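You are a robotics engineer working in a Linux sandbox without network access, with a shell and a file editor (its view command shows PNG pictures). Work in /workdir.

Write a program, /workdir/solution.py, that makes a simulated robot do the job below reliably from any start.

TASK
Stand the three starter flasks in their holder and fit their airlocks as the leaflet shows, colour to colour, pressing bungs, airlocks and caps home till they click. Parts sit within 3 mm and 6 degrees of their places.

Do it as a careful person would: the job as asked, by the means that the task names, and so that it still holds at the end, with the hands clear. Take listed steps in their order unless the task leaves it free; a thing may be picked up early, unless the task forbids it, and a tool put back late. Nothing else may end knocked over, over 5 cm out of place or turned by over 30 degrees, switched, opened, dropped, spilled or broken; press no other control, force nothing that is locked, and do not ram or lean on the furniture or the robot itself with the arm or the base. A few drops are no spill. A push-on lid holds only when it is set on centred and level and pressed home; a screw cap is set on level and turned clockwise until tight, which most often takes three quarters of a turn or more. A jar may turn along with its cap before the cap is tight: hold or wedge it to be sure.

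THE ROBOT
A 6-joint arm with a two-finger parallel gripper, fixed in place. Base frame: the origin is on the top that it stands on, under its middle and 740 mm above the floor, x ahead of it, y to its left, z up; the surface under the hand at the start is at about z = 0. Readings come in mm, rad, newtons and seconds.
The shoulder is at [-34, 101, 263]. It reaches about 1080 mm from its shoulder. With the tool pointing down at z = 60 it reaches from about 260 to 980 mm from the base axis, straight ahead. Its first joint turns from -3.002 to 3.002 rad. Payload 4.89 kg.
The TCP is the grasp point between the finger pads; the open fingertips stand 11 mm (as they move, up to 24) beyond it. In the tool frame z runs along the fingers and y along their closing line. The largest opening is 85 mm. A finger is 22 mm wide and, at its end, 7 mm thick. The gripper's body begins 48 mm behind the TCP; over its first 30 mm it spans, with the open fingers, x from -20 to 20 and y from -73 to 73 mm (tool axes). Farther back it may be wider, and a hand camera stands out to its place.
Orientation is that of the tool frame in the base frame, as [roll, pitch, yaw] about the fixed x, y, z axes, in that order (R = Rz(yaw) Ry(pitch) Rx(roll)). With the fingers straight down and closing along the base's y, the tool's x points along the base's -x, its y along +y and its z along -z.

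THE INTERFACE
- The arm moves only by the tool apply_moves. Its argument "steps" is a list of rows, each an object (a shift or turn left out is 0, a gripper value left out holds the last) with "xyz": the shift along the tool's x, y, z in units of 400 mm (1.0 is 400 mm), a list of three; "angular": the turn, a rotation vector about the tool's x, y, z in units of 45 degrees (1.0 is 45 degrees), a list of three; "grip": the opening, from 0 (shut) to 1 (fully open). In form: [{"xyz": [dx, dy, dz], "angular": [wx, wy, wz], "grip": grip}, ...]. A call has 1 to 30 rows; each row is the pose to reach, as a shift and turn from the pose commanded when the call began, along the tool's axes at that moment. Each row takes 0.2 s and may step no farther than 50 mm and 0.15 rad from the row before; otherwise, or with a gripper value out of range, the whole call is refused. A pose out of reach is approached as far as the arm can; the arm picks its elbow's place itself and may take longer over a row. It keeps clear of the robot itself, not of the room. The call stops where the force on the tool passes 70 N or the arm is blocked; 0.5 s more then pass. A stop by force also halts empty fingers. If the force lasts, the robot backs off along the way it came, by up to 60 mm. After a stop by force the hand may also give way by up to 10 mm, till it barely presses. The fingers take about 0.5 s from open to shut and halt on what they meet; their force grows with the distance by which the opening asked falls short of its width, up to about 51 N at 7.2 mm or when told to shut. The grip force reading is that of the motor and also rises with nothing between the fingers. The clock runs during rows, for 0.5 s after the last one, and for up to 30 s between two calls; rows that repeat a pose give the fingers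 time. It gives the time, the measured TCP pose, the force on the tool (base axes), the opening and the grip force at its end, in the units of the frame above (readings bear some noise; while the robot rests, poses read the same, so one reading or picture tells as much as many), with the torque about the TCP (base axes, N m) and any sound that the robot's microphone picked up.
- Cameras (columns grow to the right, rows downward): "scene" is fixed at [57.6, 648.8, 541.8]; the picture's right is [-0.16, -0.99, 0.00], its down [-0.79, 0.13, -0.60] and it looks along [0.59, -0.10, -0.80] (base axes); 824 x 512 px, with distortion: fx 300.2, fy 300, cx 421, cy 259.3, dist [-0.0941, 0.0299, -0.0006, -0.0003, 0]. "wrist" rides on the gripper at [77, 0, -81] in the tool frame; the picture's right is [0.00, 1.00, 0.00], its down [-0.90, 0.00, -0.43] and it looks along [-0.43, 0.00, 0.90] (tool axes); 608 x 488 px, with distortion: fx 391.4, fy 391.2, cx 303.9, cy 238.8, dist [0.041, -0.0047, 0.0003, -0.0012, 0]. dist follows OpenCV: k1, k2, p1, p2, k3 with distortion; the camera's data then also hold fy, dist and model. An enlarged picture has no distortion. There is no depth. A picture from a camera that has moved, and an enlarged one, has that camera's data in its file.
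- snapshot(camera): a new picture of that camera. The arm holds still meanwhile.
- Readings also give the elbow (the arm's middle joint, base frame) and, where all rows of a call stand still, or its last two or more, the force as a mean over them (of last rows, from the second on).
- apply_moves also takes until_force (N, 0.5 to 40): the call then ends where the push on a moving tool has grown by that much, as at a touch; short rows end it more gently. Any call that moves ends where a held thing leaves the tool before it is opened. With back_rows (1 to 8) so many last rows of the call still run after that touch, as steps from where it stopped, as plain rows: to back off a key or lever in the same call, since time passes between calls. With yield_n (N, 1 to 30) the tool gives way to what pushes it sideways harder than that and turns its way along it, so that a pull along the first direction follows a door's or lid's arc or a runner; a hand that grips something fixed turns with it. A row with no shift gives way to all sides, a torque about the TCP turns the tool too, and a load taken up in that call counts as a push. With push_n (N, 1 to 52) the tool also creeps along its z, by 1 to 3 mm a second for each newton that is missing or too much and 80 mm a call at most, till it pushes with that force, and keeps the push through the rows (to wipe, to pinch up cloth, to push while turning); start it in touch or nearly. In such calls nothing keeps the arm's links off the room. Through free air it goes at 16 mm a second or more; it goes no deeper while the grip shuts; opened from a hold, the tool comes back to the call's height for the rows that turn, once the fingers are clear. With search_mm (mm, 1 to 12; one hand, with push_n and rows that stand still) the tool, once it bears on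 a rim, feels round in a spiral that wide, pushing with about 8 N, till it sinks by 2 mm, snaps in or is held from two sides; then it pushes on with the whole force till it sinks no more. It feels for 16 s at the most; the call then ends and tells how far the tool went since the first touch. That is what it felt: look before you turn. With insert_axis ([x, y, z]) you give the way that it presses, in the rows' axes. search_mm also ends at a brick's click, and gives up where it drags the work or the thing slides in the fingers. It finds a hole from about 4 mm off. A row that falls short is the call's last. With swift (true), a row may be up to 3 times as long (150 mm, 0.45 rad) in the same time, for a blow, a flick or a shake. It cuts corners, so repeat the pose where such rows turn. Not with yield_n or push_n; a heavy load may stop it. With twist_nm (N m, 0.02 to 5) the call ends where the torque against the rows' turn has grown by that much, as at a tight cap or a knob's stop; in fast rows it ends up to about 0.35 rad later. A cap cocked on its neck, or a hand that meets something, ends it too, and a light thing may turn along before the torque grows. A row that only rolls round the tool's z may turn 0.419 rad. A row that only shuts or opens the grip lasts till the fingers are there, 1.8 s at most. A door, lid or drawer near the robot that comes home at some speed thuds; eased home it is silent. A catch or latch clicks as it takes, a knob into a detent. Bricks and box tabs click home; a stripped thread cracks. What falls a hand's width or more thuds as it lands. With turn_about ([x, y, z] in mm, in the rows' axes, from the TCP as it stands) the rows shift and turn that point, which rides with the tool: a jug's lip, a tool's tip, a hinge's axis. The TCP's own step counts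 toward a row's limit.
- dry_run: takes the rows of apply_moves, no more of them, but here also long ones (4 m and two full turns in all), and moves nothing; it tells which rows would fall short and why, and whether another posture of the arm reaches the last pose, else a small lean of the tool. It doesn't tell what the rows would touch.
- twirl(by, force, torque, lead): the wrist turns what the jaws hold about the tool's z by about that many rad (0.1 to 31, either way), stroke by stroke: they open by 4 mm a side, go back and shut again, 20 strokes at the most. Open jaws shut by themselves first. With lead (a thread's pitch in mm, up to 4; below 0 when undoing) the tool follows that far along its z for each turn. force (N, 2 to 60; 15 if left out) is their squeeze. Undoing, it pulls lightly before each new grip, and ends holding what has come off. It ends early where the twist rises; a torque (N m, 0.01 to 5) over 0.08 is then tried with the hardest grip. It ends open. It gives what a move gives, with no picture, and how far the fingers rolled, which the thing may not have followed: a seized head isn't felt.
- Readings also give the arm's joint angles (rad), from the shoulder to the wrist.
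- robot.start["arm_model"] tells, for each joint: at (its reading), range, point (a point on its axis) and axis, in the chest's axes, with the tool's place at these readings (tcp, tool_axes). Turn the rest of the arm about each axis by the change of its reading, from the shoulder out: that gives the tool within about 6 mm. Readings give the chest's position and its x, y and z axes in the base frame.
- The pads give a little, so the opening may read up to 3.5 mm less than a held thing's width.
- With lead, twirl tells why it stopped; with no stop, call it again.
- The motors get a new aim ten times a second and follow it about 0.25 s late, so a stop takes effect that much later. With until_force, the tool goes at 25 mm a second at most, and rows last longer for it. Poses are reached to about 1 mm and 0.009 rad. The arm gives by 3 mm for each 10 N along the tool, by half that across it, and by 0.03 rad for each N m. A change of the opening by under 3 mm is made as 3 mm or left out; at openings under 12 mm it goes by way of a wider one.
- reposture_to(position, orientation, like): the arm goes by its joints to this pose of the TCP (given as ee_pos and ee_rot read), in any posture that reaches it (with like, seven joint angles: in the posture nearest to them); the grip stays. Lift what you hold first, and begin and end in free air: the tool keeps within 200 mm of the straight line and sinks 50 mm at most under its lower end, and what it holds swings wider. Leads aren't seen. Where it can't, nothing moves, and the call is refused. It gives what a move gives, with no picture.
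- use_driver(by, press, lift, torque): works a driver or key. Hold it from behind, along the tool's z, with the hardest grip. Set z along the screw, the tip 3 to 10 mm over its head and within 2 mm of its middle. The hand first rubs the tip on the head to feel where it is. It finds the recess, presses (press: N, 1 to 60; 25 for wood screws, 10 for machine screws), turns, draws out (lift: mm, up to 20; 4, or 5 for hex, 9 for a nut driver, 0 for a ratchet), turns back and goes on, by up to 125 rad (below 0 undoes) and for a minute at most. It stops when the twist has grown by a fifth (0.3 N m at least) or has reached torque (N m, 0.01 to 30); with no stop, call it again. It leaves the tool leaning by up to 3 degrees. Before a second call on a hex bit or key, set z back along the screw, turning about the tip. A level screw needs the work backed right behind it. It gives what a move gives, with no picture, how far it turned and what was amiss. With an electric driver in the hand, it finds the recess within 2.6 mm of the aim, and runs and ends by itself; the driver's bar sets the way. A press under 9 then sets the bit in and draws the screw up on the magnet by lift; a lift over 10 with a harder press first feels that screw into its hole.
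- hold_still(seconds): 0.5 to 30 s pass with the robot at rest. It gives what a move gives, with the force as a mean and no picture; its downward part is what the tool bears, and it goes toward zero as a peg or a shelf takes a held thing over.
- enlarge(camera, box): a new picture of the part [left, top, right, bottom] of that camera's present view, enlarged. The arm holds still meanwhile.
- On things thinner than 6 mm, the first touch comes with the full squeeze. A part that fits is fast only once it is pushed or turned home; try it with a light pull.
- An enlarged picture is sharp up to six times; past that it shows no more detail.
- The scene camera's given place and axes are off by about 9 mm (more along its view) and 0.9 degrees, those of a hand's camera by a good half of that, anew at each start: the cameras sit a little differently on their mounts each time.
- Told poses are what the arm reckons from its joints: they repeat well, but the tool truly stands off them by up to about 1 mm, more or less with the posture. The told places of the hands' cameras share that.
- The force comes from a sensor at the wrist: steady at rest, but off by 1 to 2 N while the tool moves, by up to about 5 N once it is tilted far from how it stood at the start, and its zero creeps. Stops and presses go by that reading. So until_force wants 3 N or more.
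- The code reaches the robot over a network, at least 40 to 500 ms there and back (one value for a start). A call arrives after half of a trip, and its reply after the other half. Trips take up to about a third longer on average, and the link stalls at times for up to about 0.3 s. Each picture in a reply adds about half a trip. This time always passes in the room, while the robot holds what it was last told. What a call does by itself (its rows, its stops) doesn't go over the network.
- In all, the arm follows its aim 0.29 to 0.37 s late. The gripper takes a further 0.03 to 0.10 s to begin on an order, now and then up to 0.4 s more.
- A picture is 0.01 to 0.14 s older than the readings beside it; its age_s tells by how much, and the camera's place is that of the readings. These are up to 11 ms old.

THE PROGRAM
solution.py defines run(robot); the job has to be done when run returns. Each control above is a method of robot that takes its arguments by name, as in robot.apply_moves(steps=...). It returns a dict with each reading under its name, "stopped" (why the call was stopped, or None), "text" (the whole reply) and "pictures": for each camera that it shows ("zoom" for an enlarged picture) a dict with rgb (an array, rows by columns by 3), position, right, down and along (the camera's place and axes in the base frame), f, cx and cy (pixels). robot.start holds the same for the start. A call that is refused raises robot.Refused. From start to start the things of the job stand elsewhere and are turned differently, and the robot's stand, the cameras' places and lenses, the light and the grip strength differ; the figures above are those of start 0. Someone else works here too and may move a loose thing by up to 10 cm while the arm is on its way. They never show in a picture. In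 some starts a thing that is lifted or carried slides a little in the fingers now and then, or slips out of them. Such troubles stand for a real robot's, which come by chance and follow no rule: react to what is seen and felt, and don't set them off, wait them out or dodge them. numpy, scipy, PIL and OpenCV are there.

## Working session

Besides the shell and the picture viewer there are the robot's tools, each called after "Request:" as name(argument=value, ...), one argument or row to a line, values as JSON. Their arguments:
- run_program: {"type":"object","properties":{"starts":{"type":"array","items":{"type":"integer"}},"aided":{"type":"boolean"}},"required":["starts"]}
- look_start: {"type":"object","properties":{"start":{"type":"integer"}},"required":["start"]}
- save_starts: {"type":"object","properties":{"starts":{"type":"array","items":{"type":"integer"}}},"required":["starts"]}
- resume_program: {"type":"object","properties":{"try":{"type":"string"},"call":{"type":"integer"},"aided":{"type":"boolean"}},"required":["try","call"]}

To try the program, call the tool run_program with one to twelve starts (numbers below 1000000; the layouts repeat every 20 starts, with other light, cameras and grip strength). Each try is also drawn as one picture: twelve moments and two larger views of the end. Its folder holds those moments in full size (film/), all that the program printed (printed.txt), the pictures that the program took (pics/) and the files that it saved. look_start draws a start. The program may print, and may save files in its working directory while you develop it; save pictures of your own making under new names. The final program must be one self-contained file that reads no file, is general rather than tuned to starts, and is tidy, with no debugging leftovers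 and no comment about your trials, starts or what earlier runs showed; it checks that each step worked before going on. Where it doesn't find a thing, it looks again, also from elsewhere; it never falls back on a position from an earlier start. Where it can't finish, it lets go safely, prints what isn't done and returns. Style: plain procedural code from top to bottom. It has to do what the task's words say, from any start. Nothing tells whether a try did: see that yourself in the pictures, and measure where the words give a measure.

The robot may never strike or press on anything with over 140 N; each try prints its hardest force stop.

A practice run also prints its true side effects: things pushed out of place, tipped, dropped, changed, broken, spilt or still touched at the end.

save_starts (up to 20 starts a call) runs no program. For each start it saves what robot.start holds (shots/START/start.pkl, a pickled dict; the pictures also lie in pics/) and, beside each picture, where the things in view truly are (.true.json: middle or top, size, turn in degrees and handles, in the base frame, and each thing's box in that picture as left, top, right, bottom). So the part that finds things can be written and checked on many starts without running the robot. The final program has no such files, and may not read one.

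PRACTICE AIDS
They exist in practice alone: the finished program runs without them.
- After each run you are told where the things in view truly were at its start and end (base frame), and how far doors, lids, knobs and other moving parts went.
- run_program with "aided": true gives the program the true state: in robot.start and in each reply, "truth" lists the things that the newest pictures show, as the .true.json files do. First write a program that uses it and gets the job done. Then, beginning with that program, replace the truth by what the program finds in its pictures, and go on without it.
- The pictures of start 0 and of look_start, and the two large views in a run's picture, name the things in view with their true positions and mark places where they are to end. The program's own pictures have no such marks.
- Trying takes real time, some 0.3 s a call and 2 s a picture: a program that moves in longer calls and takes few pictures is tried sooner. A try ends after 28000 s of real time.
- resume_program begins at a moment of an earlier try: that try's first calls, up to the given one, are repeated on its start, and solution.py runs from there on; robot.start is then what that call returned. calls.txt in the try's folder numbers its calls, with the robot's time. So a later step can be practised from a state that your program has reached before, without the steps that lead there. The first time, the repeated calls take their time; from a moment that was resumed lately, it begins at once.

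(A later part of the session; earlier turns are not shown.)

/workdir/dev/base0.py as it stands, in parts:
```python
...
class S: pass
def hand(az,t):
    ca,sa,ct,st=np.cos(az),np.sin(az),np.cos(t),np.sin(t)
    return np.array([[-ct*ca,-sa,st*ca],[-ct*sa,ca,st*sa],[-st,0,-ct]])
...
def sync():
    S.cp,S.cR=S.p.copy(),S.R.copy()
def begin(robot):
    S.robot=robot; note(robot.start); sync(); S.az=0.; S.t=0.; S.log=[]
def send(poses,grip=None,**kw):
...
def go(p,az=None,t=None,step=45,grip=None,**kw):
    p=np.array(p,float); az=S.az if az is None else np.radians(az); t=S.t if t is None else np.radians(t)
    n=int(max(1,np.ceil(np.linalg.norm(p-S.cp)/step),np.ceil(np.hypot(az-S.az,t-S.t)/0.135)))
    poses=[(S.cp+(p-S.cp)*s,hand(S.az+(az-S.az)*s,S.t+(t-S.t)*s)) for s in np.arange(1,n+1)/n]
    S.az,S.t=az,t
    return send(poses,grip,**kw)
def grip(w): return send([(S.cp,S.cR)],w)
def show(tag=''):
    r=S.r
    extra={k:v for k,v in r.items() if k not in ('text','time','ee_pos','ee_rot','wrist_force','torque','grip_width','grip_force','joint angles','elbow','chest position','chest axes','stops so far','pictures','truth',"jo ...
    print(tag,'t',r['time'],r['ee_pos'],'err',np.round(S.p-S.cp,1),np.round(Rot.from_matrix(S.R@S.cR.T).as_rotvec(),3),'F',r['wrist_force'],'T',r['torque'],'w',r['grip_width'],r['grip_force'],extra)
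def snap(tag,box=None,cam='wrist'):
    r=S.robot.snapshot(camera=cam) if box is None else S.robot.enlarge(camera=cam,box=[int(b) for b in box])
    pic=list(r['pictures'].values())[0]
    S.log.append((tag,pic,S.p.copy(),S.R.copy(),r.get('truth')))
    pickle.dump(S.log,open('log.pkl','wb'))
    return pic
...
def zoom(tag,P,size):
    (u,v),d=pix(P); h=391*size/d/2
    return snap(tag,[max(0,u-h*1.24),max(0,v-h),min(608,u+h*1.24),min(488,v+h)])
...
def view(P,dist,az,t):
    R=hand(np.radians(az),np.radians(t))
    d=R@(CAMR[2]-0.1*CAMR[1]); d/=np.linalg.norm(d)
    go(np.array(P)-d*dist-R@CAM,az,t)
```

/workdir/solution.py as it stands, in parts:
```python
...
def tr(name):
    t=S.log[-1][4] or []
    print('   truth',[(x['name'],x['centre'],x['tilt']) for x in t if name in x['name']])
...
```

```bash
cd /workdir; ls; ls dev tmp runs; cat dev/base0.py; cat dev/e2.py; cat runs/009_start8/printed.txt; cat runs/009_start8/calls.txt; ls runs/009_start8/pics
```

```text
dev
pics
runs
shots
solution.py
start0
tmp
dev:
base0.py
e1.py
e2.py

runs:
002_start1
003_start12
004_start13
007_start8
008_start8
009_start8

tmp:
a.png
b.png
ba.py
cal8.npy
cam.py
cmp.py
col.py
holders.pkl
m0.png
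m1.png
m2.png
m3.png
m4.png
mont.py
plate.py
prof.py
rect.py
room.py
seg.py
tr.py
w.py
import time, pickle
import numpy as np, cv2
from scipy.spatial.transform import Rotation as Rot
UP=np.array([0,0,1.])
class S: pass
def hand(az,t):
    ca,sa,ct,st=np.cos(az),np.sin(az),np.cos(t),np.sin(t)
    return np.array([[-ct*ca,-sa,st*ca],[-ct*sa,ca,st*sa],[-st,0,-ct]])
def note(r):
    if 'ee_pos' in r:
        S.r=r; S.p=np.array(r['ee_pos'],float); S.R=Rot.from_euler('xyz',r['ee_rot']).as_matrix()
    return r
def sync():
    S.cp,S.cR=S.p.copy(),S.R.copy()
def begin(robot):
    S.robot=robot; note(robot.start); sync(); S.az=0.; S.t=0.; S.log=[]
def send(poses,grip=None,**kw):
    for i in range(0,len(poses),30):
        rows=[]
        for p,R in poses[i:i+30]:
            row={'xyz':(S.cR.T@(p-S.cp)/400).tolist(),'angular':(Rot.from_matrix(S.cR.T@R).as_rotvec()/(np.pi/4)).tolist()}
            if grip is not None: row['grip']=grip/85
            rows.append(row)
        r=note(S.robot.apply_moves(steps=rows,**kw))
        S.cp,S.cR=p.copy(),R.copy()
        if r['stopped'] or 'out of reach' in r['text']:
            sync(); break
    return r
def go(p,az=None,t=None,step=45,grip=None,**kw):
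    p=np.array(p,float); az=S.az if az is None else np.radians(az); t=S.t if t is None else np.radians(t)
    n=int(max(1,np.ceil(np.linalg.norm(p-S.cp)/step),np.ceil(np.hypot(az-S.az,t-S.t)/0.135)))
    poses=[(S.cp+(p-S.cp)*s,hand(S.az+(az-S.az)*s,S.t+(t-S.t)*s)) for s in np.arange(1,n+1)/n]
    S.az,S.t=az,t
    return send(poses,grip,**kw)
def grip(w): return send([(S.cp,S.cR)],w)
def show(tag=''):
    r=S.r
    extra={k:v for k,v in r.items() if k not in ('text','time','ee_pos','ee_rot','wrist_force','torque','grip_width','grip_force','joint angles','elbow','chest position','chest axes','stops so far','pictures','truth',"joints allow a turn about the tool's z of") and v is not None and not k.startswith('stopped in')}
    print(tag,'t',r['time'],r['ee_pos'],'err',np.round(S.p-S.cp,1),np.round(Rot.from_matrix(S.R@S.cR.T).as_rotvec(),3),'F',r['wrist_force'],'T',r['torque'],'w',r['grip_width'],r['grip_force'],extra)
def snap(tag,box=None,cam='wrist'):
    r=S.robot.snapshot(camera=cam) if box is None else S.robot.enlarge(camera=cam,box=[int(b) for b in box])
    pic=list(r['pictures'].values())[0]
    S.log.append((tag,pic,S.p.copy(),S.R.copy(),r.get('truth')))
    pickle.dump(S.log,open('log.pkl','wb'))
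    return pic
CAM=np.array([77,0,-81.]); CAMR=np.array([[0,1,0],[-0.9025,0,-0.4307],[-0.4307,0,0.9025]])
def pix(P):
    v=CAMR@(S.R.T@(np.array(P,float)-S.p)-CAM)
    return np.array([304+391*v[0]/v[2],239+391*v[1]/v[2]]),v[2]
def zoom(tag,P,size):
    (u,v),d=pix(P); h=391*size/d/2
    return snap(tag,[max(0,u-h*1.24),max(0,v-h),min(608,u+h*1.24),min(488,v+h)])
def szoom(tag,P,size):
    c=S.robot.start['pictures']['scene']; v=np.array(P)-c['position']; d=v@c['along']
    x,y=v@c['right']/d,v@c['down']/d; r2=x*x+y*y; g=1+c['dist'][0]*r2+c['dist'][1]*r2*r2
    u,v=c['cx']+c['f']*x*g,c['cy']+c['f']*y*g; h=c['f']*size/d/2
    return snap(tag,[max(0,u-h*1.6),max(0,v-h),min(824,u+h*1.6),min(512,v+h)],'scene')
def view(P,dist,az,t):
    R=hand(np.radians(az),np.radians(t))
    d=R@(CAMR[2]-0.1*CAMR[1]); d/=np.linalg.norm(d)
    go(np.array(P)-d*dist-R@CAM,az,t)
def tr(name):
    t=S.log[-1][4] or []
    print('   truth',[(x['name'],x['centre'],x['tilt']) for x in t if name in x['name']])
def run(robot):
    begin(robot)
    B=np.array([243.35,539.8,0])
    go([367,503,250],90,0,grip=60); snap('flask before'); go([367,503,134]); grip(0); show('flask grasp')
    go([367,503,200]); note(robot.hold_still(seconds=0.6)); show('lifted'); snap('held flask'); tr('yellow taped')
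    go(B+[0,0,200]); go(B+[0,0,168],90); show(); snap('over pocket')
    go(B+[0,0,128],step=5,until_force=6); show('flask down')
    grip(60); go(B+[0,0,240]); sync(); show(); snap('flask placed'); tr('yellow taped')
    R=hand(np.radians(65),np.radians(22)); o=-R[:,2]*17.5+[0,0,30.5]; G=np.array([469,899,0])+o
    go([400,760,240],65,22,grip=56); go(G-R[:,2]*100); snap('bung before'); go(G); grip(0); show('bung grasp')
    go(G+[-10,-20,80]); snap('held bung'); go([400,760,240]); go(B+o+[0,0,200]); go(B+o+[0,0,158]); show(); snap('bung over'); tr('yellow bung')
    go(B+o+[0,0,120],step=4,until_force=4); show('bung touch')
    for f in (10,20,30,45):
        send([(S.cp,S.cR)]*5,push_n=f,insert_axis=(S.cR.T@-UP).tolist()); show('push %d'%f); sync()
    snap('bung in'); tr('yellow')
    grip(56); show(); sync(); go(B+[0,0,280],65,0); sync(); snap('bung done'); tr('yellow')
    a=np.array([.326,.946,0]); G=np.array([161,779,17])+19*a
    R=hand(np.radians(71),np.radians(-15)); P=G-R[:,2]*10.5
    go(P+[0,-20,230],71,0,grip=52); go(P-R[:,2]*90,71,-15); snap('air before'); go(P); show(); grip(0); show('air grasp')
    go(P+[0,0,90]); snap('held air'); tr('yellow banded'); go([200,720,320],90,20)
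    R=hand(np.radians(110),np.radians(75)); P=B-R[:,2]*10.5
    go(P+[0,0,320],110,75); go(P+[0,0,236]); show(); snap('air over'); tr('yellow'); szoom('air over',B+[0,0,180],160)
    go(P+[0,0,185],step=4,until_force=4); show('air touch'); snap('touch')
    for f in (10,20,30,45):
        send([(S.cp,S.cR)]*5,push_n=f,insert_axis=(S.cR.T@-UP).tolist()); show('push %d'%f); sync()
    snap('air in'); tr('yellow')
    grip(60); show(); sync(); go(S.p+[0,0,110]); sync(); go(B+[0,0,330],90,0); snap('air done'); tr('yellow')
    go([459,624,300],90,0,grip=40); go([459,624,57]); grip(0); show('bell grasp')
    go([459,624,290]); snap('held bell'); go(B+[0,0,290]); snap('bell over')
    go(B+[0,0,240],step=5,until_force=3); show('bell down'); snap('bell down')
    go(S.p+[0,0,1.5]); grip(34); show(); go(B+[0,0,290]); snap('bell done'); tr('bell')
    go([400,760,280],20,0,grip=58); go([413,823,120]); go([413,823,24.5]); grip(0); show('cap grasp')
    go([413,823,120]); go([400,760,270]); snap('held cap'); go(B+[0,0,262],60); snap('cap over')
    go(B+[0,0,228],step=4,until_force=4); show('cap touch')
    for f in (10,20,30,45):
        send([(S.cp,S.cR)]*5,push_n=f); show('push %d'%f); sync()
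    grip(58); sync(); go(B+[0,0,330]); snap('cap done'); tr('yellow')
    go([400,450,400],120,0)
    for az,t,d in ((135,50,330),(170,35,330)):
        view(B+[0,0,125],d,az,t); show(); zoom('side',B+[0,0,125],250)
    zoom('top',B+[0,0,185],110)
flask grasp t 6.5 [366.5, 502.9, 134.2] err [-0.5 -0.1  0.2] [ 0.    -0.004  0.004] F [-0.6, -0.4, 1.3] T [0.06, -0.06, 0.01] w 35.1 47.4 {'mean force': [-0.07, -0.22, 1.25]}
lifted t 9.2 [366.5, 503.2, 200.3] err [-0.5  0.2  0.3] [ 0.    -0.002  0.004] F [0.5, -0.4, -3.1] T [0.06, 0.07, -0.03] w 35.1 47.7 {'mean force': [0.69, -0.17, -3.2]}
   truth [('yellow taped flask', [367.0, 503.0, 136.0], 0)]
 t 13.0 [244.2, 539.6, 167.6] err [ 0.8 -0.2 -0.4] [-0.002  0.002  0.004] F [0.2, 0.1, -2.5] T [-0.01, 0.03, 0.0] w 35.1 48.1 {}
flask down t 15.5 [244.7, 539.7, 146.3] err [0. 0. 0.] [0. 0. 0.] F [0.6, -0.2, -2.5] T [0.06, 0.07, 0.0] w 35.1 47.8 {'stopped': "stopped in row 7: the force on the tool changed by as much as was asked; the commanded pose now lies on the row's line, as far along as the tool got"}
 t 19.2 [241.7, 539.6, 239.8] err [0. 0. 0.] [0. 0. 0.] F [0.8, 0.0, -0.4] T [0.0, 0.12, -0.02] w 59.5 0.0 {}
   truth [('yellow taped flask', [244.0, 540.0, 82.0], 0)]
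bung grasp t 26.7 [465.4, 893.1, 48.0] err [-0.8  0.   1.3] [ 0.001 -0.002  0.005] F [0.3, -1.0, 2.1] T [0.04, 0.07, 0.05] w 29.9 48.2 {'mean force': [0.43, -0.78, 1.31]}
 t 33.4 [241.2, 534.0, 204.3] err [ 0.6  0.1 -0.4] [ 0.001 -0.002  0.005] F [0.8, -0.1, 0.4] T [-0.03, 0.1, 0.06] w 34.8 48.8 {}
   truth [('yellow bung', [244.0, 540.0, 173.0], 1)]
bung touch t 36.3 [241.3, 534.2, 180.7] err [0. 0. 0.] [0. 0. 0.] F [0.2, -0.2, 1.2] T [0.01, 0.03, 0.03] w 37.7 47.4 {'stopped': "stopped in row 9: the force on the tool changed by as much as was asked; the commanded pose now lies on the row's line, as far along as the tool got"}
push 10 t 38.1 [241.0, 534.5, 180.5] err [-0.3  0.3 -0.2] [0.004 0.001 0.001] F [0.6, -1.2, 9.6] T [0.03, 0.14, 0.05] w 37.7 47.7 {'mean force': [0.56, -1.22, 8.28]}
push 20 t 40.0 [241.2, 534.3, 180.4] err [ 0.2 -0.2 -0.1] [ 0.005 -0.003 -0.   ] F [-0.4, -0.4, 19.2] T [0.02, 0.18, 0.06] w 37.7 48.1 {'mean force': [-0.39, -0.74, 17.87]}
push 30 t 41.9 [241.8, 535.4, 179.6] err [ 0.6  1.1 -0.8] [ 0.007 -0.009 -0.   ] F [0.9, -1.4, 30.0] T [0.12, -0.04, 0.03] w 37.7 47.9 {'mean force': [0.56, -1.77, 27.21]}
push 45 t 43.8 [243.0, 535.7, 176.7] err [ 1.2  0.3 -2.9] [ 0.009 -0.004 -0.004] F [1.9, -1.4, 41.7] T [0.2, -0.07, -0.05] w 37.7 47.8 {'mean force': [1.45, -1.46, 38.93], 'heard': 'snap'}
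   truth [('yellow taped flask', [245.0, 541.0, 82.0], 1), ('yellow bung', [246.0, 542.0, 148.0], 1), ('yellow banded airlock', [161.0, 779.0, 17.0], 90), ('yellow dust cap', [413.0, 823.0, 6.0], 0)]
 t 46.0 [243.0, 535.7, 176.7] err [0. 0. 0.] [-0.001  0.001  0.   ] F [0.2, -0.3, 0.4] T [0.01, 0.02, 0.03] w 56.7 0.1 {'mean force': [0.1, -0.33, 0.46]}
Traceback (most recent call last):
  File "solution.py", line 80, in run
    grip(56); show(); sync(); go(B+[0,0,280],65,0); sync(); snap('bung done'); tr('yellow')
                              ~~^^^^^^^^^^^^^^^^^^
  File "solution.py", line 34, in go
    return send(poses,grip,**kw)
  File "solution.py", line 24, in send
    r=note(S.robot.apply_moves(steps=rows,**kw))
           ~~~~~~~~~~~~~~~~~~~^^^^^^^^^^^^^^^^^
Refused: row 1 steps farther than a row can; nothing moved
1 3.4 s apply_moves
2 3.6 s snapshot
3 5.2 s apply_moves
4 6.5 s apply_moves
5 7.8 s apply_moves
6 9.2 s hold_still
7 9.4 s snapshot
8 11.9 s apply_moves
9 13.0 s apply_moves
10 13.2 s snapshot
11 15.5 s apply_moves
12 17.7 s apply_moves
13 19.2 s apply_moves
14 19.5 s snapshot
15 21.9 s apply_moves
16 23.6 s apply_moves
17 23.8 s snapshot
18 25.4 s apply_moves
19 26.7 s apply_moves
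20 28.0 s apply_moves
21 28.2 s snapshot
22 30.0 s apply_moves
23 32.3 s apply_moves
24 33.4 s apply_moves
25 33.7 s snapshot
26 36.3 s apply_moves
27 38.1 s apply_moves
28 40.0 s apply_moves
29 41.9 s apply_moves
30 43.8 s apply_moves
31 44.1 s snapshot
32 46.0 s apply_moves
000_scene.json
000_scene.png
000_wrist.json
000_wrist.png
002_wrist.json
002_wrist.png
008_wrist.json
008_wrist.png
012_wrist.json
012_wrist.png
017_wrist.json
017_wrist.png
021_wrist.json
021_wrist.png
025_wrist.json
025_wrist.png
030_wrist.json
030_wrist.png
038_wrist.json
038_wrist.png
```

View /workdir/start0/pics/000_scene.png

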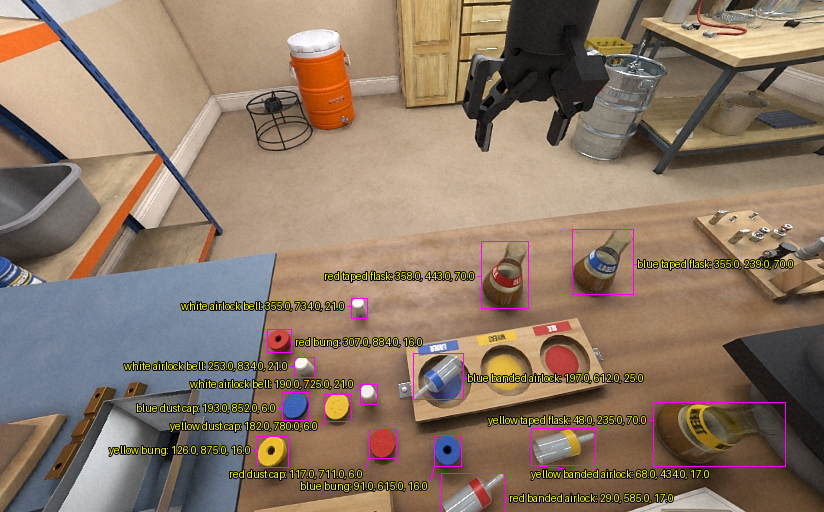

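```bash
cd /workdir; cat tmp/mont.py; cat tmp/cam.py; python3 - <<'E'
import cv2,numpy as np
ims=[cv2.imread(f'runs/009_start8/pics/{n}_wrist.png') for n in ['002','008','012','017','030','038']]
cv2.imwrite('tmp/a.png',np.vstack([np.hstack(ims[:3]),np.hstack(ims[3:])]))
E
cat shots/0/pics/*scene.true.json | head -60; ls shots/0 shots/0/pics
```

```text
import pickle, numpy as np, cv2
for g in range(5):
    ims=[]
    for s in range(g*4,g*4+4):
        d=pickle.load(open(f'shots/{s}/start.pkl','rb'))
        im=d['pictures']['scene']['rgb'][:,:,::-1].copy()
        print(s,im.shape,d['pictures']['wrist']['rgb'].shape,d['ee_pos'],d['pictures']['scene']['position'],d['pictures']['scene']['along'],d['pictures']['scene']['f'],d['pictures']['wrist']['f'])
        im=cv2.resize(im,(824,512))
        cv2.putText(im,str(s),(10,30),0,1,(0,0,255),2)
        ims.append(im)
    cv2.imwrite(f'tmp/m{g}.png',np.vstack([np.hstack(ims[:2]),np.hstack(ims[2:])]))
import numpy as np, cv2, pickle, json
def project(pic,P):
    P=np.asarray(P,float)-np.array(pic['position'])
    z=P@np.array(pic['along']); x=P@np.array(pic['right'])/z; y=P@np.array(pic['down'])/z
    if 'dist' in pic:
        k1,k2,p1,p2,k3=pic['dist']; r2=x*x+y*y; g=1+k1*r2+k2*r2*r2+k3*r2**3
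        x,y=x*g+2*p1*x*y+p2*(r2+2*x*x), y*g+p1*(r2+2*y*y)+2*p2*x*y
    uv=np.stack([pic['cx']+pic['f']*x,pic['cy']+pic.get('fy',pic['f'])*y],-1)
    uv[z<=0]=-1e4
    return uv
def rays(pic,uv):
    uv=np.asarray(uv,float).reshape(-1,1,2)
    K=np.array([[pic['f'],0,pic['cx']],[0,pic.get('fy',pic['f']),pic['cy']],[0,0,1]])
    n=cv2.undistortPointsIter(uv,K,np.array(pic.get('dist',np.zeros(5)),float),None,None,(3,30,1e-8)).reshape(-1,2)
    return n[:,:1]*np.array(pic['right'])+n[:,1:]*np.array(pic['down'])+np.array(pic['along'])
def onz(pic,uv,z):
    d=rays(pic,uv); p=np.array(pic['position'])
    return p+d*((z-p[2])/d[:,2:3])
def load(s): return pickle.load(open(f'/workdir/shots/{s}/start.pkl','rb'))
def truth(s):
    t={}
    for c in ('scene','wrist'):
        for th in json.load(open(f'/workdir/shots/{s}/pics/000_{c}.true.json'))['things']:
            t[(th['name'],tuple(th['centre']))]=th
    return list(t.values())
def loadpic(path):
    p=json.load(open(path.replace('.png','.json')))
    p={k:(np.array(v,float) if isinstance(v,list) else v) for k,v in p.items()}
    p['rgb']=cv2.imread(path)[:,:,::-1].copy()
    return p
{"time_s": 0.0, "things": [{"name": "red taped flask", "centre": [358.0, 443.0, 70.0], "size": [85.0, 85.0, 140.0], "yaw": -66.0, "tilt": 0, "foot_top_z": [0.0, 140.0], "box": [481, 241, 528, 308]}, {"name": "white airlock bell", "centre": [355.0, 734.0, 21.0], "size": [22.0, 21.0, 42.0], "yaw": -94.0, "tilt": 0, "foot_top_z": [0.0, 42.0], "box": [351, 298, 367, 318]}, {"name": "yellow taped flask", "centre": [48.0, 235.0, 70.0], "size": [85.0, 85.0, 140.0], "yaw": -85.0, "tilt": 0, "foot_top_z": [0.0, 140.0], "box": [653, 402, 785, 466]}, {"name": "white airlock bell", "centre": [190.0, 725.0, 21.0], "size": [22.0, 21.0, 42.0], "yaw": 113.0,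 "tilt": 0, "foot_top_z": [0.0, 42.0], "box": [360, 384, 377, 404]}, {"name": "blue taped flask", "centre": [355.0, 239.0, 70.0], "size": [85.0, 85.0, 140.0], "yaw": -109.0, "tilt": 0, "foot_top_z": [0.0, 140.0], "box": [572, 229, 633, 294]}, {"name": "white airlock bell", "centre": [253.0, 834.0, 21.0], "size": [22.0, 21.0, 42.0], "yaw": 175.0, "tilt": 0, "foot_top_z": [0.0, 42.0], "box": [294, 357, 314, 377]}, {"name": "red bung", "centre": [307.0, 884.0, 16.0], "size": [39.0, 39.0, 32.0], "yaw": -151.0, "tilt": 0, "foot_top_z": [0.0, 32.0], "box": [267, 329, 291, 352]}, {"name": "red banded airlock", "centre": [29.0, 585.0, 17.0], "size": [34.0, 34.0, 94.0], "yaw": -156.0, "tilt": 90, "foot_top_z": [0.0, 34.0], "box": [441, 473, 505, 522]}, {"name": "red dust cap", "centre": [117.0, 711.0, 6.0], "size": [41.0, 41.0, 12.0], "yaw": 88.0, "tilt": 0, "foot_top_z": [0.0, 12.0], "box": [369, 429, 396, 458]}, {"name": "yellow bung", "centre": [126.0, 875.0, 16.0], "size": [39.0, 39.0, 32.0], "yaw": -176.0, "tilt": 0, "foot_top_z": [0.0, 32.0], "box": [257, 436, 288, 467]}, {"name": "yellow banded airlock", "centre": [68.0, 434.0, 17.0], "size": [34.0, 34.0, 94.0], "yaw": -171.0, "tilt": 90, "foot_top_z": [0.0, 34.0], "box": [531, 428, 595, 465]}, {"name": "yellow dust cap", "centre": [182.0, 780.0, 6.0], "size": [41.0, 41.0, 12.0], "yaw": -75.0, "tilt": 0, "foot_top_z": [0.0, 12.0], "box": [324, 394, 351, 421]}, {"name": "blue bung", "centre": [91.0, 615.0, 16.0], "size": [39.0, 39.0, 32.0], "yaw": -131.0, "tilt": 0, "foot_top_z": [0.0, 32.0], "box": [434, 435, 461, 466]}, {"name": "blue banded airlock", "centre": [197.0, 612.0, 25.0], "size": [34.0, 34.0, 94.0], "yaw": -57.0, "tilt": 92, "foot_top_z": [6.0, 45.0], "box": [413, 353, 463, 399]}, {"name": "blue dust cap", "centre":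 [193.0, 852.0, 6.0], "size": [41.0, 41.0, 12.0], "yaw": 75.0, "tilt": 0, "foot_top_z": [0.0, 12.0], "box": [282, 392, 309, 420]}]}shots/0:
pics
start.pkl

shots/0/pics:
000_scene.json
000_scene.png
000_scene.true.json
000_wrist.json
000_wrist.png
000_wrist.true.json
```

View /workdir/tmp/a.png

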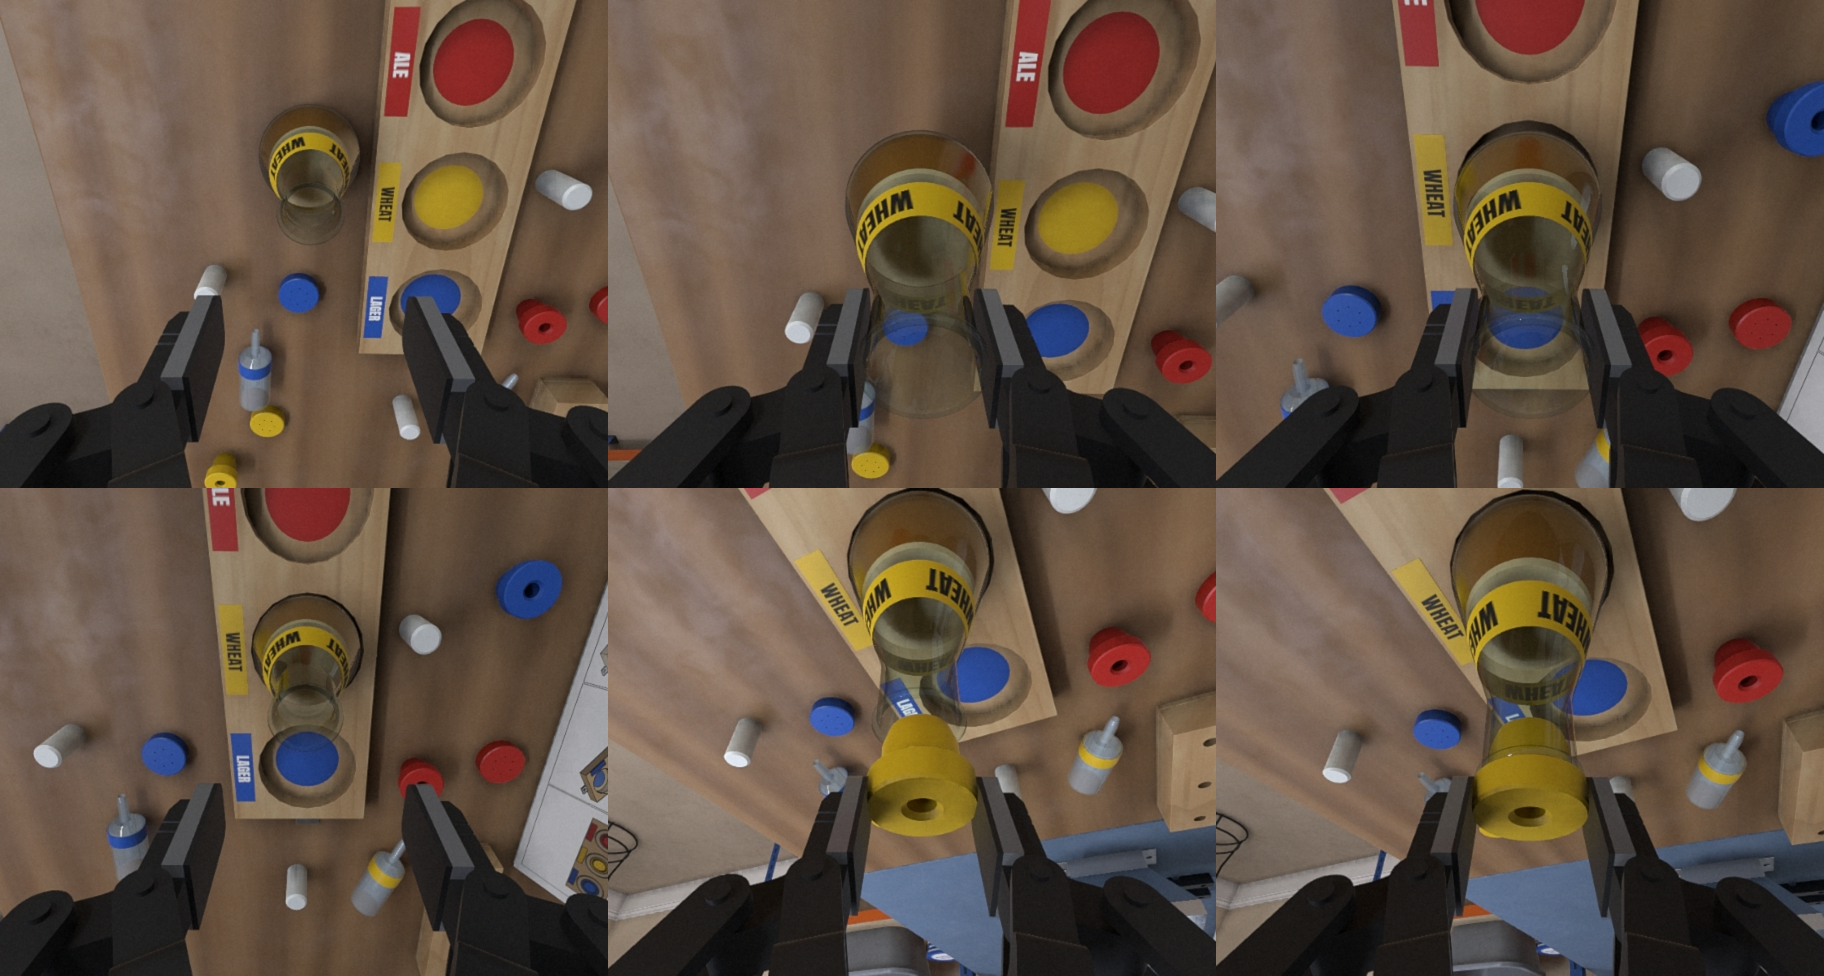

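```bash
cd /workdir; python3 - <<'E'
s=open('dev/base0.py').read()
old=s[s.index('def go('):s.index('def grip(')]
new='''def go(p,az=None,t=None,step=45,grip=None,**kw):
    p=np.array(p,float); az=S.az if az is None else np.radians(az); t=S.t if t is None else np.radians(t)
    n=int(max(1,np.ceil(np.linalg.norm(p-S.cp)/step),np.ceil(np.hypot(az-S.az,t-S.t)/0.12)))
    off=Rot.from_matrix(S.cR@hand(S.az,S.t).T).as_rotvec()
    poses=[(S.cp+(p-S.cp)*s,Rot.from_rotvec(off*(1-s)).as_matrix()@hand(S.az+(az-S.az)*s,S.t+(t-S.t)*s)) for s in np.arange(1,n+1)/n]
    S.az,S.t=az,t
    return send(poses,grip,**kw)
'''
s=s.replace(old,new)
s=s.replace("S.az=0.; S.t=0.; S.log=[]","S.az=np.arctan2(-S.R[0,1],S.R[1,1]); S.t=np.arctan2(-S.R[2,0],-S.R[2,2]); S.log=[]")
open('dev/base0.py','w').write(s)
E
cat > dev/e3.py <<'E'
def run(robot):
    begin(robot)
    B=np.array([243.35,539.8,0])
    for dx,dy in ((0,0),(-1.5,0),(-3,0),(-1.5,1.5),(-1.5,-1.5),(2,0)):
        go(B+[dx,dy,165]); go(B+[dx,dy,128],step=5,until_force=8); show('down %s %s'%(dx,dy))
    go(B+[1,0,165]); go(B+[1,0,128],step=5,until_force=6); show('down')
    send([(S.cp,S.cR)]*8,push_n=12,yield_n=1); show('yield'); sync()
    snap('x'); tr('yellow taped')
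    send([(S.cp,S.cR)]*5,push_n=20,search_mm=4); show('search'); print(S.r['text']); sync()
    snap('x'); tr('yellow taped')
    grip(60); go(B+[0,0,240]); sync(); show(); snap('flask placed'); tr('yellow taped')
E
cat dev/base0.py dev/e3.py > solution.py
```

```text
(no output)
```

Request:
resume_program(
  try="009_start8",
  call=9,
  aided=true,
)

```text
start 8: the program crashed; ended at 39 s after 16 calls; force stops 0; side effects: st flask yellow is still touched; picture: runs/010_start8/film.png
truly, at the start (base frame, mm): red taped flask middle [380.0, 250.0, 70.0], turned 128.0 degrees; white airlock bell middle [459.0, 624.0, 21.0], turned -138.0 degrees; yellow taped flask middle [367.0, 503.0, 70.0], turned -70.0 degrees; white airlock bell middle [254.0, 796.0, 21.0], turned -71.0 degrees; blue taped flask middle [162.0, 291.0, 70.0], turned 110.0 degrees; white airlock bell middle [156.0, 526.0, 21.0], turned -86.0 degrees; red bung middle [140.0, 661.0, 16.0], turned 129.0 degrees; red banded airlock middle [-9.0, 883.0, 17.0], turned 166.0 degrees; red dust cap middle [62.0, 650.0, 6.0], turned 88.0 degrees; yellow bung middle [469.0, 899.0, 16.0], turned 46.0 degrees; yellow banded airlock middle [161.0, 779.0, 17.0], turned 161.0 degrees; yellow dust cap middle [413.0, 823.0, 6.0], turned -69.0 degrees; blue bung middle [83.0, 494.0, 16.0], turned -35.0 degrees; blue banded airlock middle [422.0, 728.0, 17.0], turned -93.0 degrees; blue dust cap middle [376.0, 642.0, 6.0], turned 82.0 degrees; airlock leaflet middle [-80.0, 572.0, 133.0], turned 89.0 degrees
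truly, at the end (base frame, mm): red taped flask middle [380.0, 250.0, 70.0], turned 128.0 degrees; white airlock bell middle [459.0, 624.0, 21.0], turned -138.0 degrees; yellow taped flask middle [244.0, 540.0, 82.0], turned -72.0 degrees; white airlock bell middle [254.0, 796.0, 21.0], turned -71.0 degrees; blue taped flask middle [162.0, 291.0, 70.0], turned 110.0 degrees; white airlock bell middle [156.0, 526.0, 21.0], turned -86.0 degrees; red bung middle [140.0, 661.0, 16.0], turned 129.0 degrees; red banded airlock middle [-9.0, 883.0, 17.0], turned 166.0 degrees; red dust cap middle [62.0, 650.0, 6.0], turned 88.0 degrees; yellow bung middle [469.0, 899.0, 16.0], turned 46.0 degrees; yellow banded airlock middle [161.0, 779.0, 17.0], turned 161.0 degrees; yellow dust cap middle [413.0, 823.0, 6.0], turned -69.0 degrees; blue bung middle [83.0, 494.0, 16.0], turned -35.0 degrees; blue banded airlock middle [422.0, 728.0, 17.0], turned -93.0 degrees; blue dust cap middle [376.0, 642.0, 6.0], turned 82.0 degrees; airlock leaflet middle [-80.0, 572.0, 133.0], turned 89.0 degrees
 0.] [0. 0. 0.] F [2.0, -0.9, -1.1] T [0.01, -0.1, -0.03] w 35.1 48.5 {'stopped': "stopped in row 7: the force on the tool changed by as much as was asked; the commanded pose now lies on the row's line, as far along as the tool got"}
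down -1.5 0 t 20.2 [242.0, 539.6, 148.0] err [0. 0. 0.] [0. 0. 0.] F [1.0, -0.8, -1.8] T [0.16, -0.09, 0.0] w 35.1 48.3 {'stopped': "stopped in row 6: the force on the tool changed by as much as was asked; the commanded pose now lies on the row's line, as far along as the tool got"}
down -3 0 t 23.1 [239.7, 540.1, 149.8] err [0. 0. 0.] [0. 0. 0.] F [2.3, -0.6, -2.0] T [0.12, -0.03, -0.01] w 35.1 47.3 {'stopped': "stopped in row 6: the force on the tool changed by as much as was asked; the commanded pose now lies on the row's line, as far along as the tool got"}
down -1.5 1.5 t 26.2 [241.6, 540.7, 148.5] err [0. 0. 0.] [0. 0. 0.] F [1.2, -0.1, -2.1] T [0.03, 0.0, -0.01] w 35.1 47.7 {'stopped': "stopped in row 6: the force on the tool changed by as much as was asked; the commanded pose now lies on the row's line, as far along as the tool got"}
down -1.5 -1.5 t 29.4 [242.1, 539.0, 148.0] err [0. 0. 0.] [0. 0. 0.] F [1.1, 0.7, -2.2] T [0.05, -0.02, 0.01] w 35.1 48.1 {'stopped': "stopped in row 6: the force on the tool changed by as much as was asked; the commanded pose now lies on the row's line, as far along as the tool got"}
down 2 0 t 32.5 [244.6, 539.9, 146.5] err [0. 0. 0.] [0. 0. 0.] F [-0.3, 1.3, -1.4] T [0.15, 0.12, 0.03] w 35.1 48.1 {'stopped': "stopped in row 7: the force on the tool changed by as much as was asked; the commanded pose now lies on the row's line, as far along as the tool got"}
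down t 35.7 [244.0, 539.9, 146.5] err [0. 0. 0.] [0. 0. 0.] F [-0.8, 1.4, -1.9] T [0.21, 0.22, -0.01] w 35.1 47.9 {'stopped': "stopped in row 7: the force on the tool changed by as much as was asked; the commanded pose now lies on the row's line, as far along as the tool got"}
yield t 38.1 [244.1, 540.7, 146.2] err [ 0.1  0.8 -0.3] [-0.007 -0.002 -0.002] F [1.1, -0.3, 9.0] T [0.24, 0.21, 0.02] w 35.1 48.2 {'mean force': [-0.04, 0.47, 7.8]}
Traceback (most recent call last):
  File "solution.py", line 70, in run
    snap('x'); tr('yellow taped')
               ^^
NameError: name 'tr' is not defined. Did you mean: 'str'?
```

```bash
cd /workdir; cat >> dev/base0.py <<'E'
def tr(name):
    t=S.log[-1][4] or []
    print('   truth',[(x['name'],x['centre'],x['tilt'],x['foot_top_z']) for x in t if name in x['name']])
def sh(tag=''):
    r=S.r
    print(tag,r['ee_pos'],'F',r['wrist_force'],'T',r['torque'],'w',r['grip_width'],r.get('heard',''),'STOP' if r['stopped'] else '')
E
cat > dev/e3.py <<'E'
def run(robot):
    begin(robot)
    B=np.array([244.3,539.8,0])
    for dx,dy in ((0,0),(2,0),(4,0),(6,0),(0,2),(0,4),(0,-2),(0,-4)):
        go(B+[dx,dy,160]); go(B+[dx,dy,128],step=5,until_force=8); sh('down %s %s'%(dx,dy))
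    go(B+[0,0,160]); go(B+[0,0,128],step=5,until_force=6); sh('down')
    send([(S.cp,S.cR)]*5,push_n=40,search_mm=3); sh('search'); print(S.r['text'][:400]); sync()
    snap('x'); tr('yellow taped')
    grip(60); go(B+[0,0,240]); sync(); snap('flask placed'); tr('yellow taped')
    go([400,450,300],120,0)
    view(B+[0,0,30],250,150,50); zoom('side',B+[0,0,20],130); zoom('side',B+[0,107,15],130)
E
cat dev/base0.py dev/e3.py > solution.py
```

```text
(no output)
```

Request:
resume_program(
  try="009_start8",
  call=9,
  aided=true,
)

```text
start 8: the program ran to its end; ended at 67 s after 27 calls; force stops 0; side effects: none; picture: runs/011_start8/film.png
truly, at the start (base frame, mm): red taped flask middle [380.0, 250.0, 70.0], turned 128.0 degrees; white airlock bell middle [459.0, 624.0, 21.0], turned -138.0 degrees; yellow taped flask middle [367.0, 503.0, 70.0], turned -70.0 degrees; white airlock bell middle [254.0, 796.0, 21.0], turned -71.0 degrees; blue taped flask middle [162.0, 291.0, 70.0], turned 110.0 degrees; white airlock bell middle [156.0, 526.0, 21.0], turned -86.0 degrees; red bung middle [140.0, 661.0, 16.0], turned 129.0 degrees; red banded airlock middle [-9.0, 883.0, 17.0], turned 166.0 degrees; red dust cap middle [62.0, 650.0, 6.0], turned 88.0 degrees; yellow bung middle [469.0, 899.0, 16.0], turned 46.0 degrees; yellow banded airlock middle [161.0, 779.0, 17.0], turned 161.0 degrees; yellow dust cap middle [413.0, 823.0, 6.0], turned -69.0 degrees; blue bung middle [83.0, 494.0, 16.0], turned -35.0 degrees; blue banded airlock middle [422.0, 728.0, 17.0], turned -93.0 degrees; blue dust cap middle [376.0, 642.0, 6.0], turned 82.0 degrees; airlock leaflet middle [-80.0, 572.0, 133.0], turned 89.0 degrees
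truly, at the end (base frame, mm): red taped flask middle [380.0, 250.0, 70.0], turned 128.0 degrees; white airlock bell middle [459.0, 624.0, 21.0], turned -138.0 degrees; yellow taped flask middle [243.0, 539.0, 82.0], turned -74.0 degrees; white airlock bell middle [254.0, 796.0, 21.0], turned -71.0 degrees; blue taped flask middle [162.0, 291.0, 70.0], turned 110.0 degrees; white airlock bell middle [156.0, 526.0, 21.0], turned -86.0 degrees; red bung middle [140.0, 661.0, 16.0], turned 129.0 degrees; red banded airlock middle [-9.0, 883.0, 17.0], turned 166.0 degrees; red dust cap middle [62.0, 650.0, 6.0], turned 88.0 degrees; yellow bung middle [469.0, 899.0, 16.0], turned 46.0 degrees; yellow banded airlock middle [161.0, 779.0, 17.0], turned 161.0 degrees; yellow dust cap middle [413.0, 823.0, 6.0], turned -69.0 degrees; blue bung middle [83.0, 494.0, 16.0], turned -35.0 degrees; blue banded airlock middle [422.0, 728.0, 17.0], turned -93.0 degrees; blue dust cap middle [376.0, 642.0, 6.0], turned 82.0 degrees; airlock leaflet middle [-80.0, 572.0, 133.0], turned 89.0 degrees
down 0 0 [244.4, 539.7, 146.5] F [1.1, -0.6, -1.0] T [0.05, 0.1, 0.01] w 35.1  STOP
down 2 0 [245.1, 540.0, 146.1] F [0.8, 0.4, -2.1] T [0.09, 0.13, 0.0] w 35.1  STOP
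down 4 0 [247.4, 540.3, 147.2] F [-1.8, 1.6, -0.9] T [0.16, 0.3, -0.01] w 35.1  STOP
down 6 0 [250.3, 539.2, 151.4] F [-2.0, 0.9, -1.0] T [0.21, 0.38, -0.02] w 35.1  STOP
down 0 2 [245.1, 541.6, 146.4] F [-0.1, 0.4, -1.6] T [0.06, 0.15, 0.0] w 35.1  STOP
down 0 4 [244.5, 543.1, 147.1] F [0.1, -0.8, -1.0] T [0.04, 0.06, 0.0] w 35.1  STOP
down 0 -2 [244.3, 538.4, 146.5] F [-0.2, 1.3, -0.7] T [0.28, 0.15, 0.03] w 35.1  STOP
down 0 -4 [244.3, 535.9, 148.1] F [0.3, 0.0, -2.2] T [0.13, 0.08, 0.01] w 35.1  STOP
down [244.2, 539.3, 146.1] F [-0.6, 1.1, -1.0] T [0.12, 0.02, 0.02] w 35.1  STOP
search [242.8, 540.9, 144.8] F [3.2, -1.7, 7.4] T [0.0, -0.08, -0.03] w 34.8  
time: 57.6
ee_pos: [242.8, 540.9, 144.8]
ee_rot: [-3.135, -0.082, -1.562]
wrist_force: [3.2, -1.7, 7.4]
mean force: [0.1, 0.53, 8.88]
torque: [0.0, -0.08, -0.03]
grip_width: 34.8
grip_force: 48.6
joint angles: [1.03, 0.431, 0.0, 1.852, 2.217, 1.62, -0.55]
elbow: [145.9, 155.8, 649.1]
joints allow a turn about the tool's z of: [3.491, -2.443]
the tool went since the first touch: [-1.4, 1.3, -1.0]
c
   truth [('yellow taped flask', [243.0, 540.0, 82.0], 0, [12.0, 152.0])]
   truth [('yellow taped flask', [243.0, 539.0, 82.0], 1, [12.0, 152.0])]
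```

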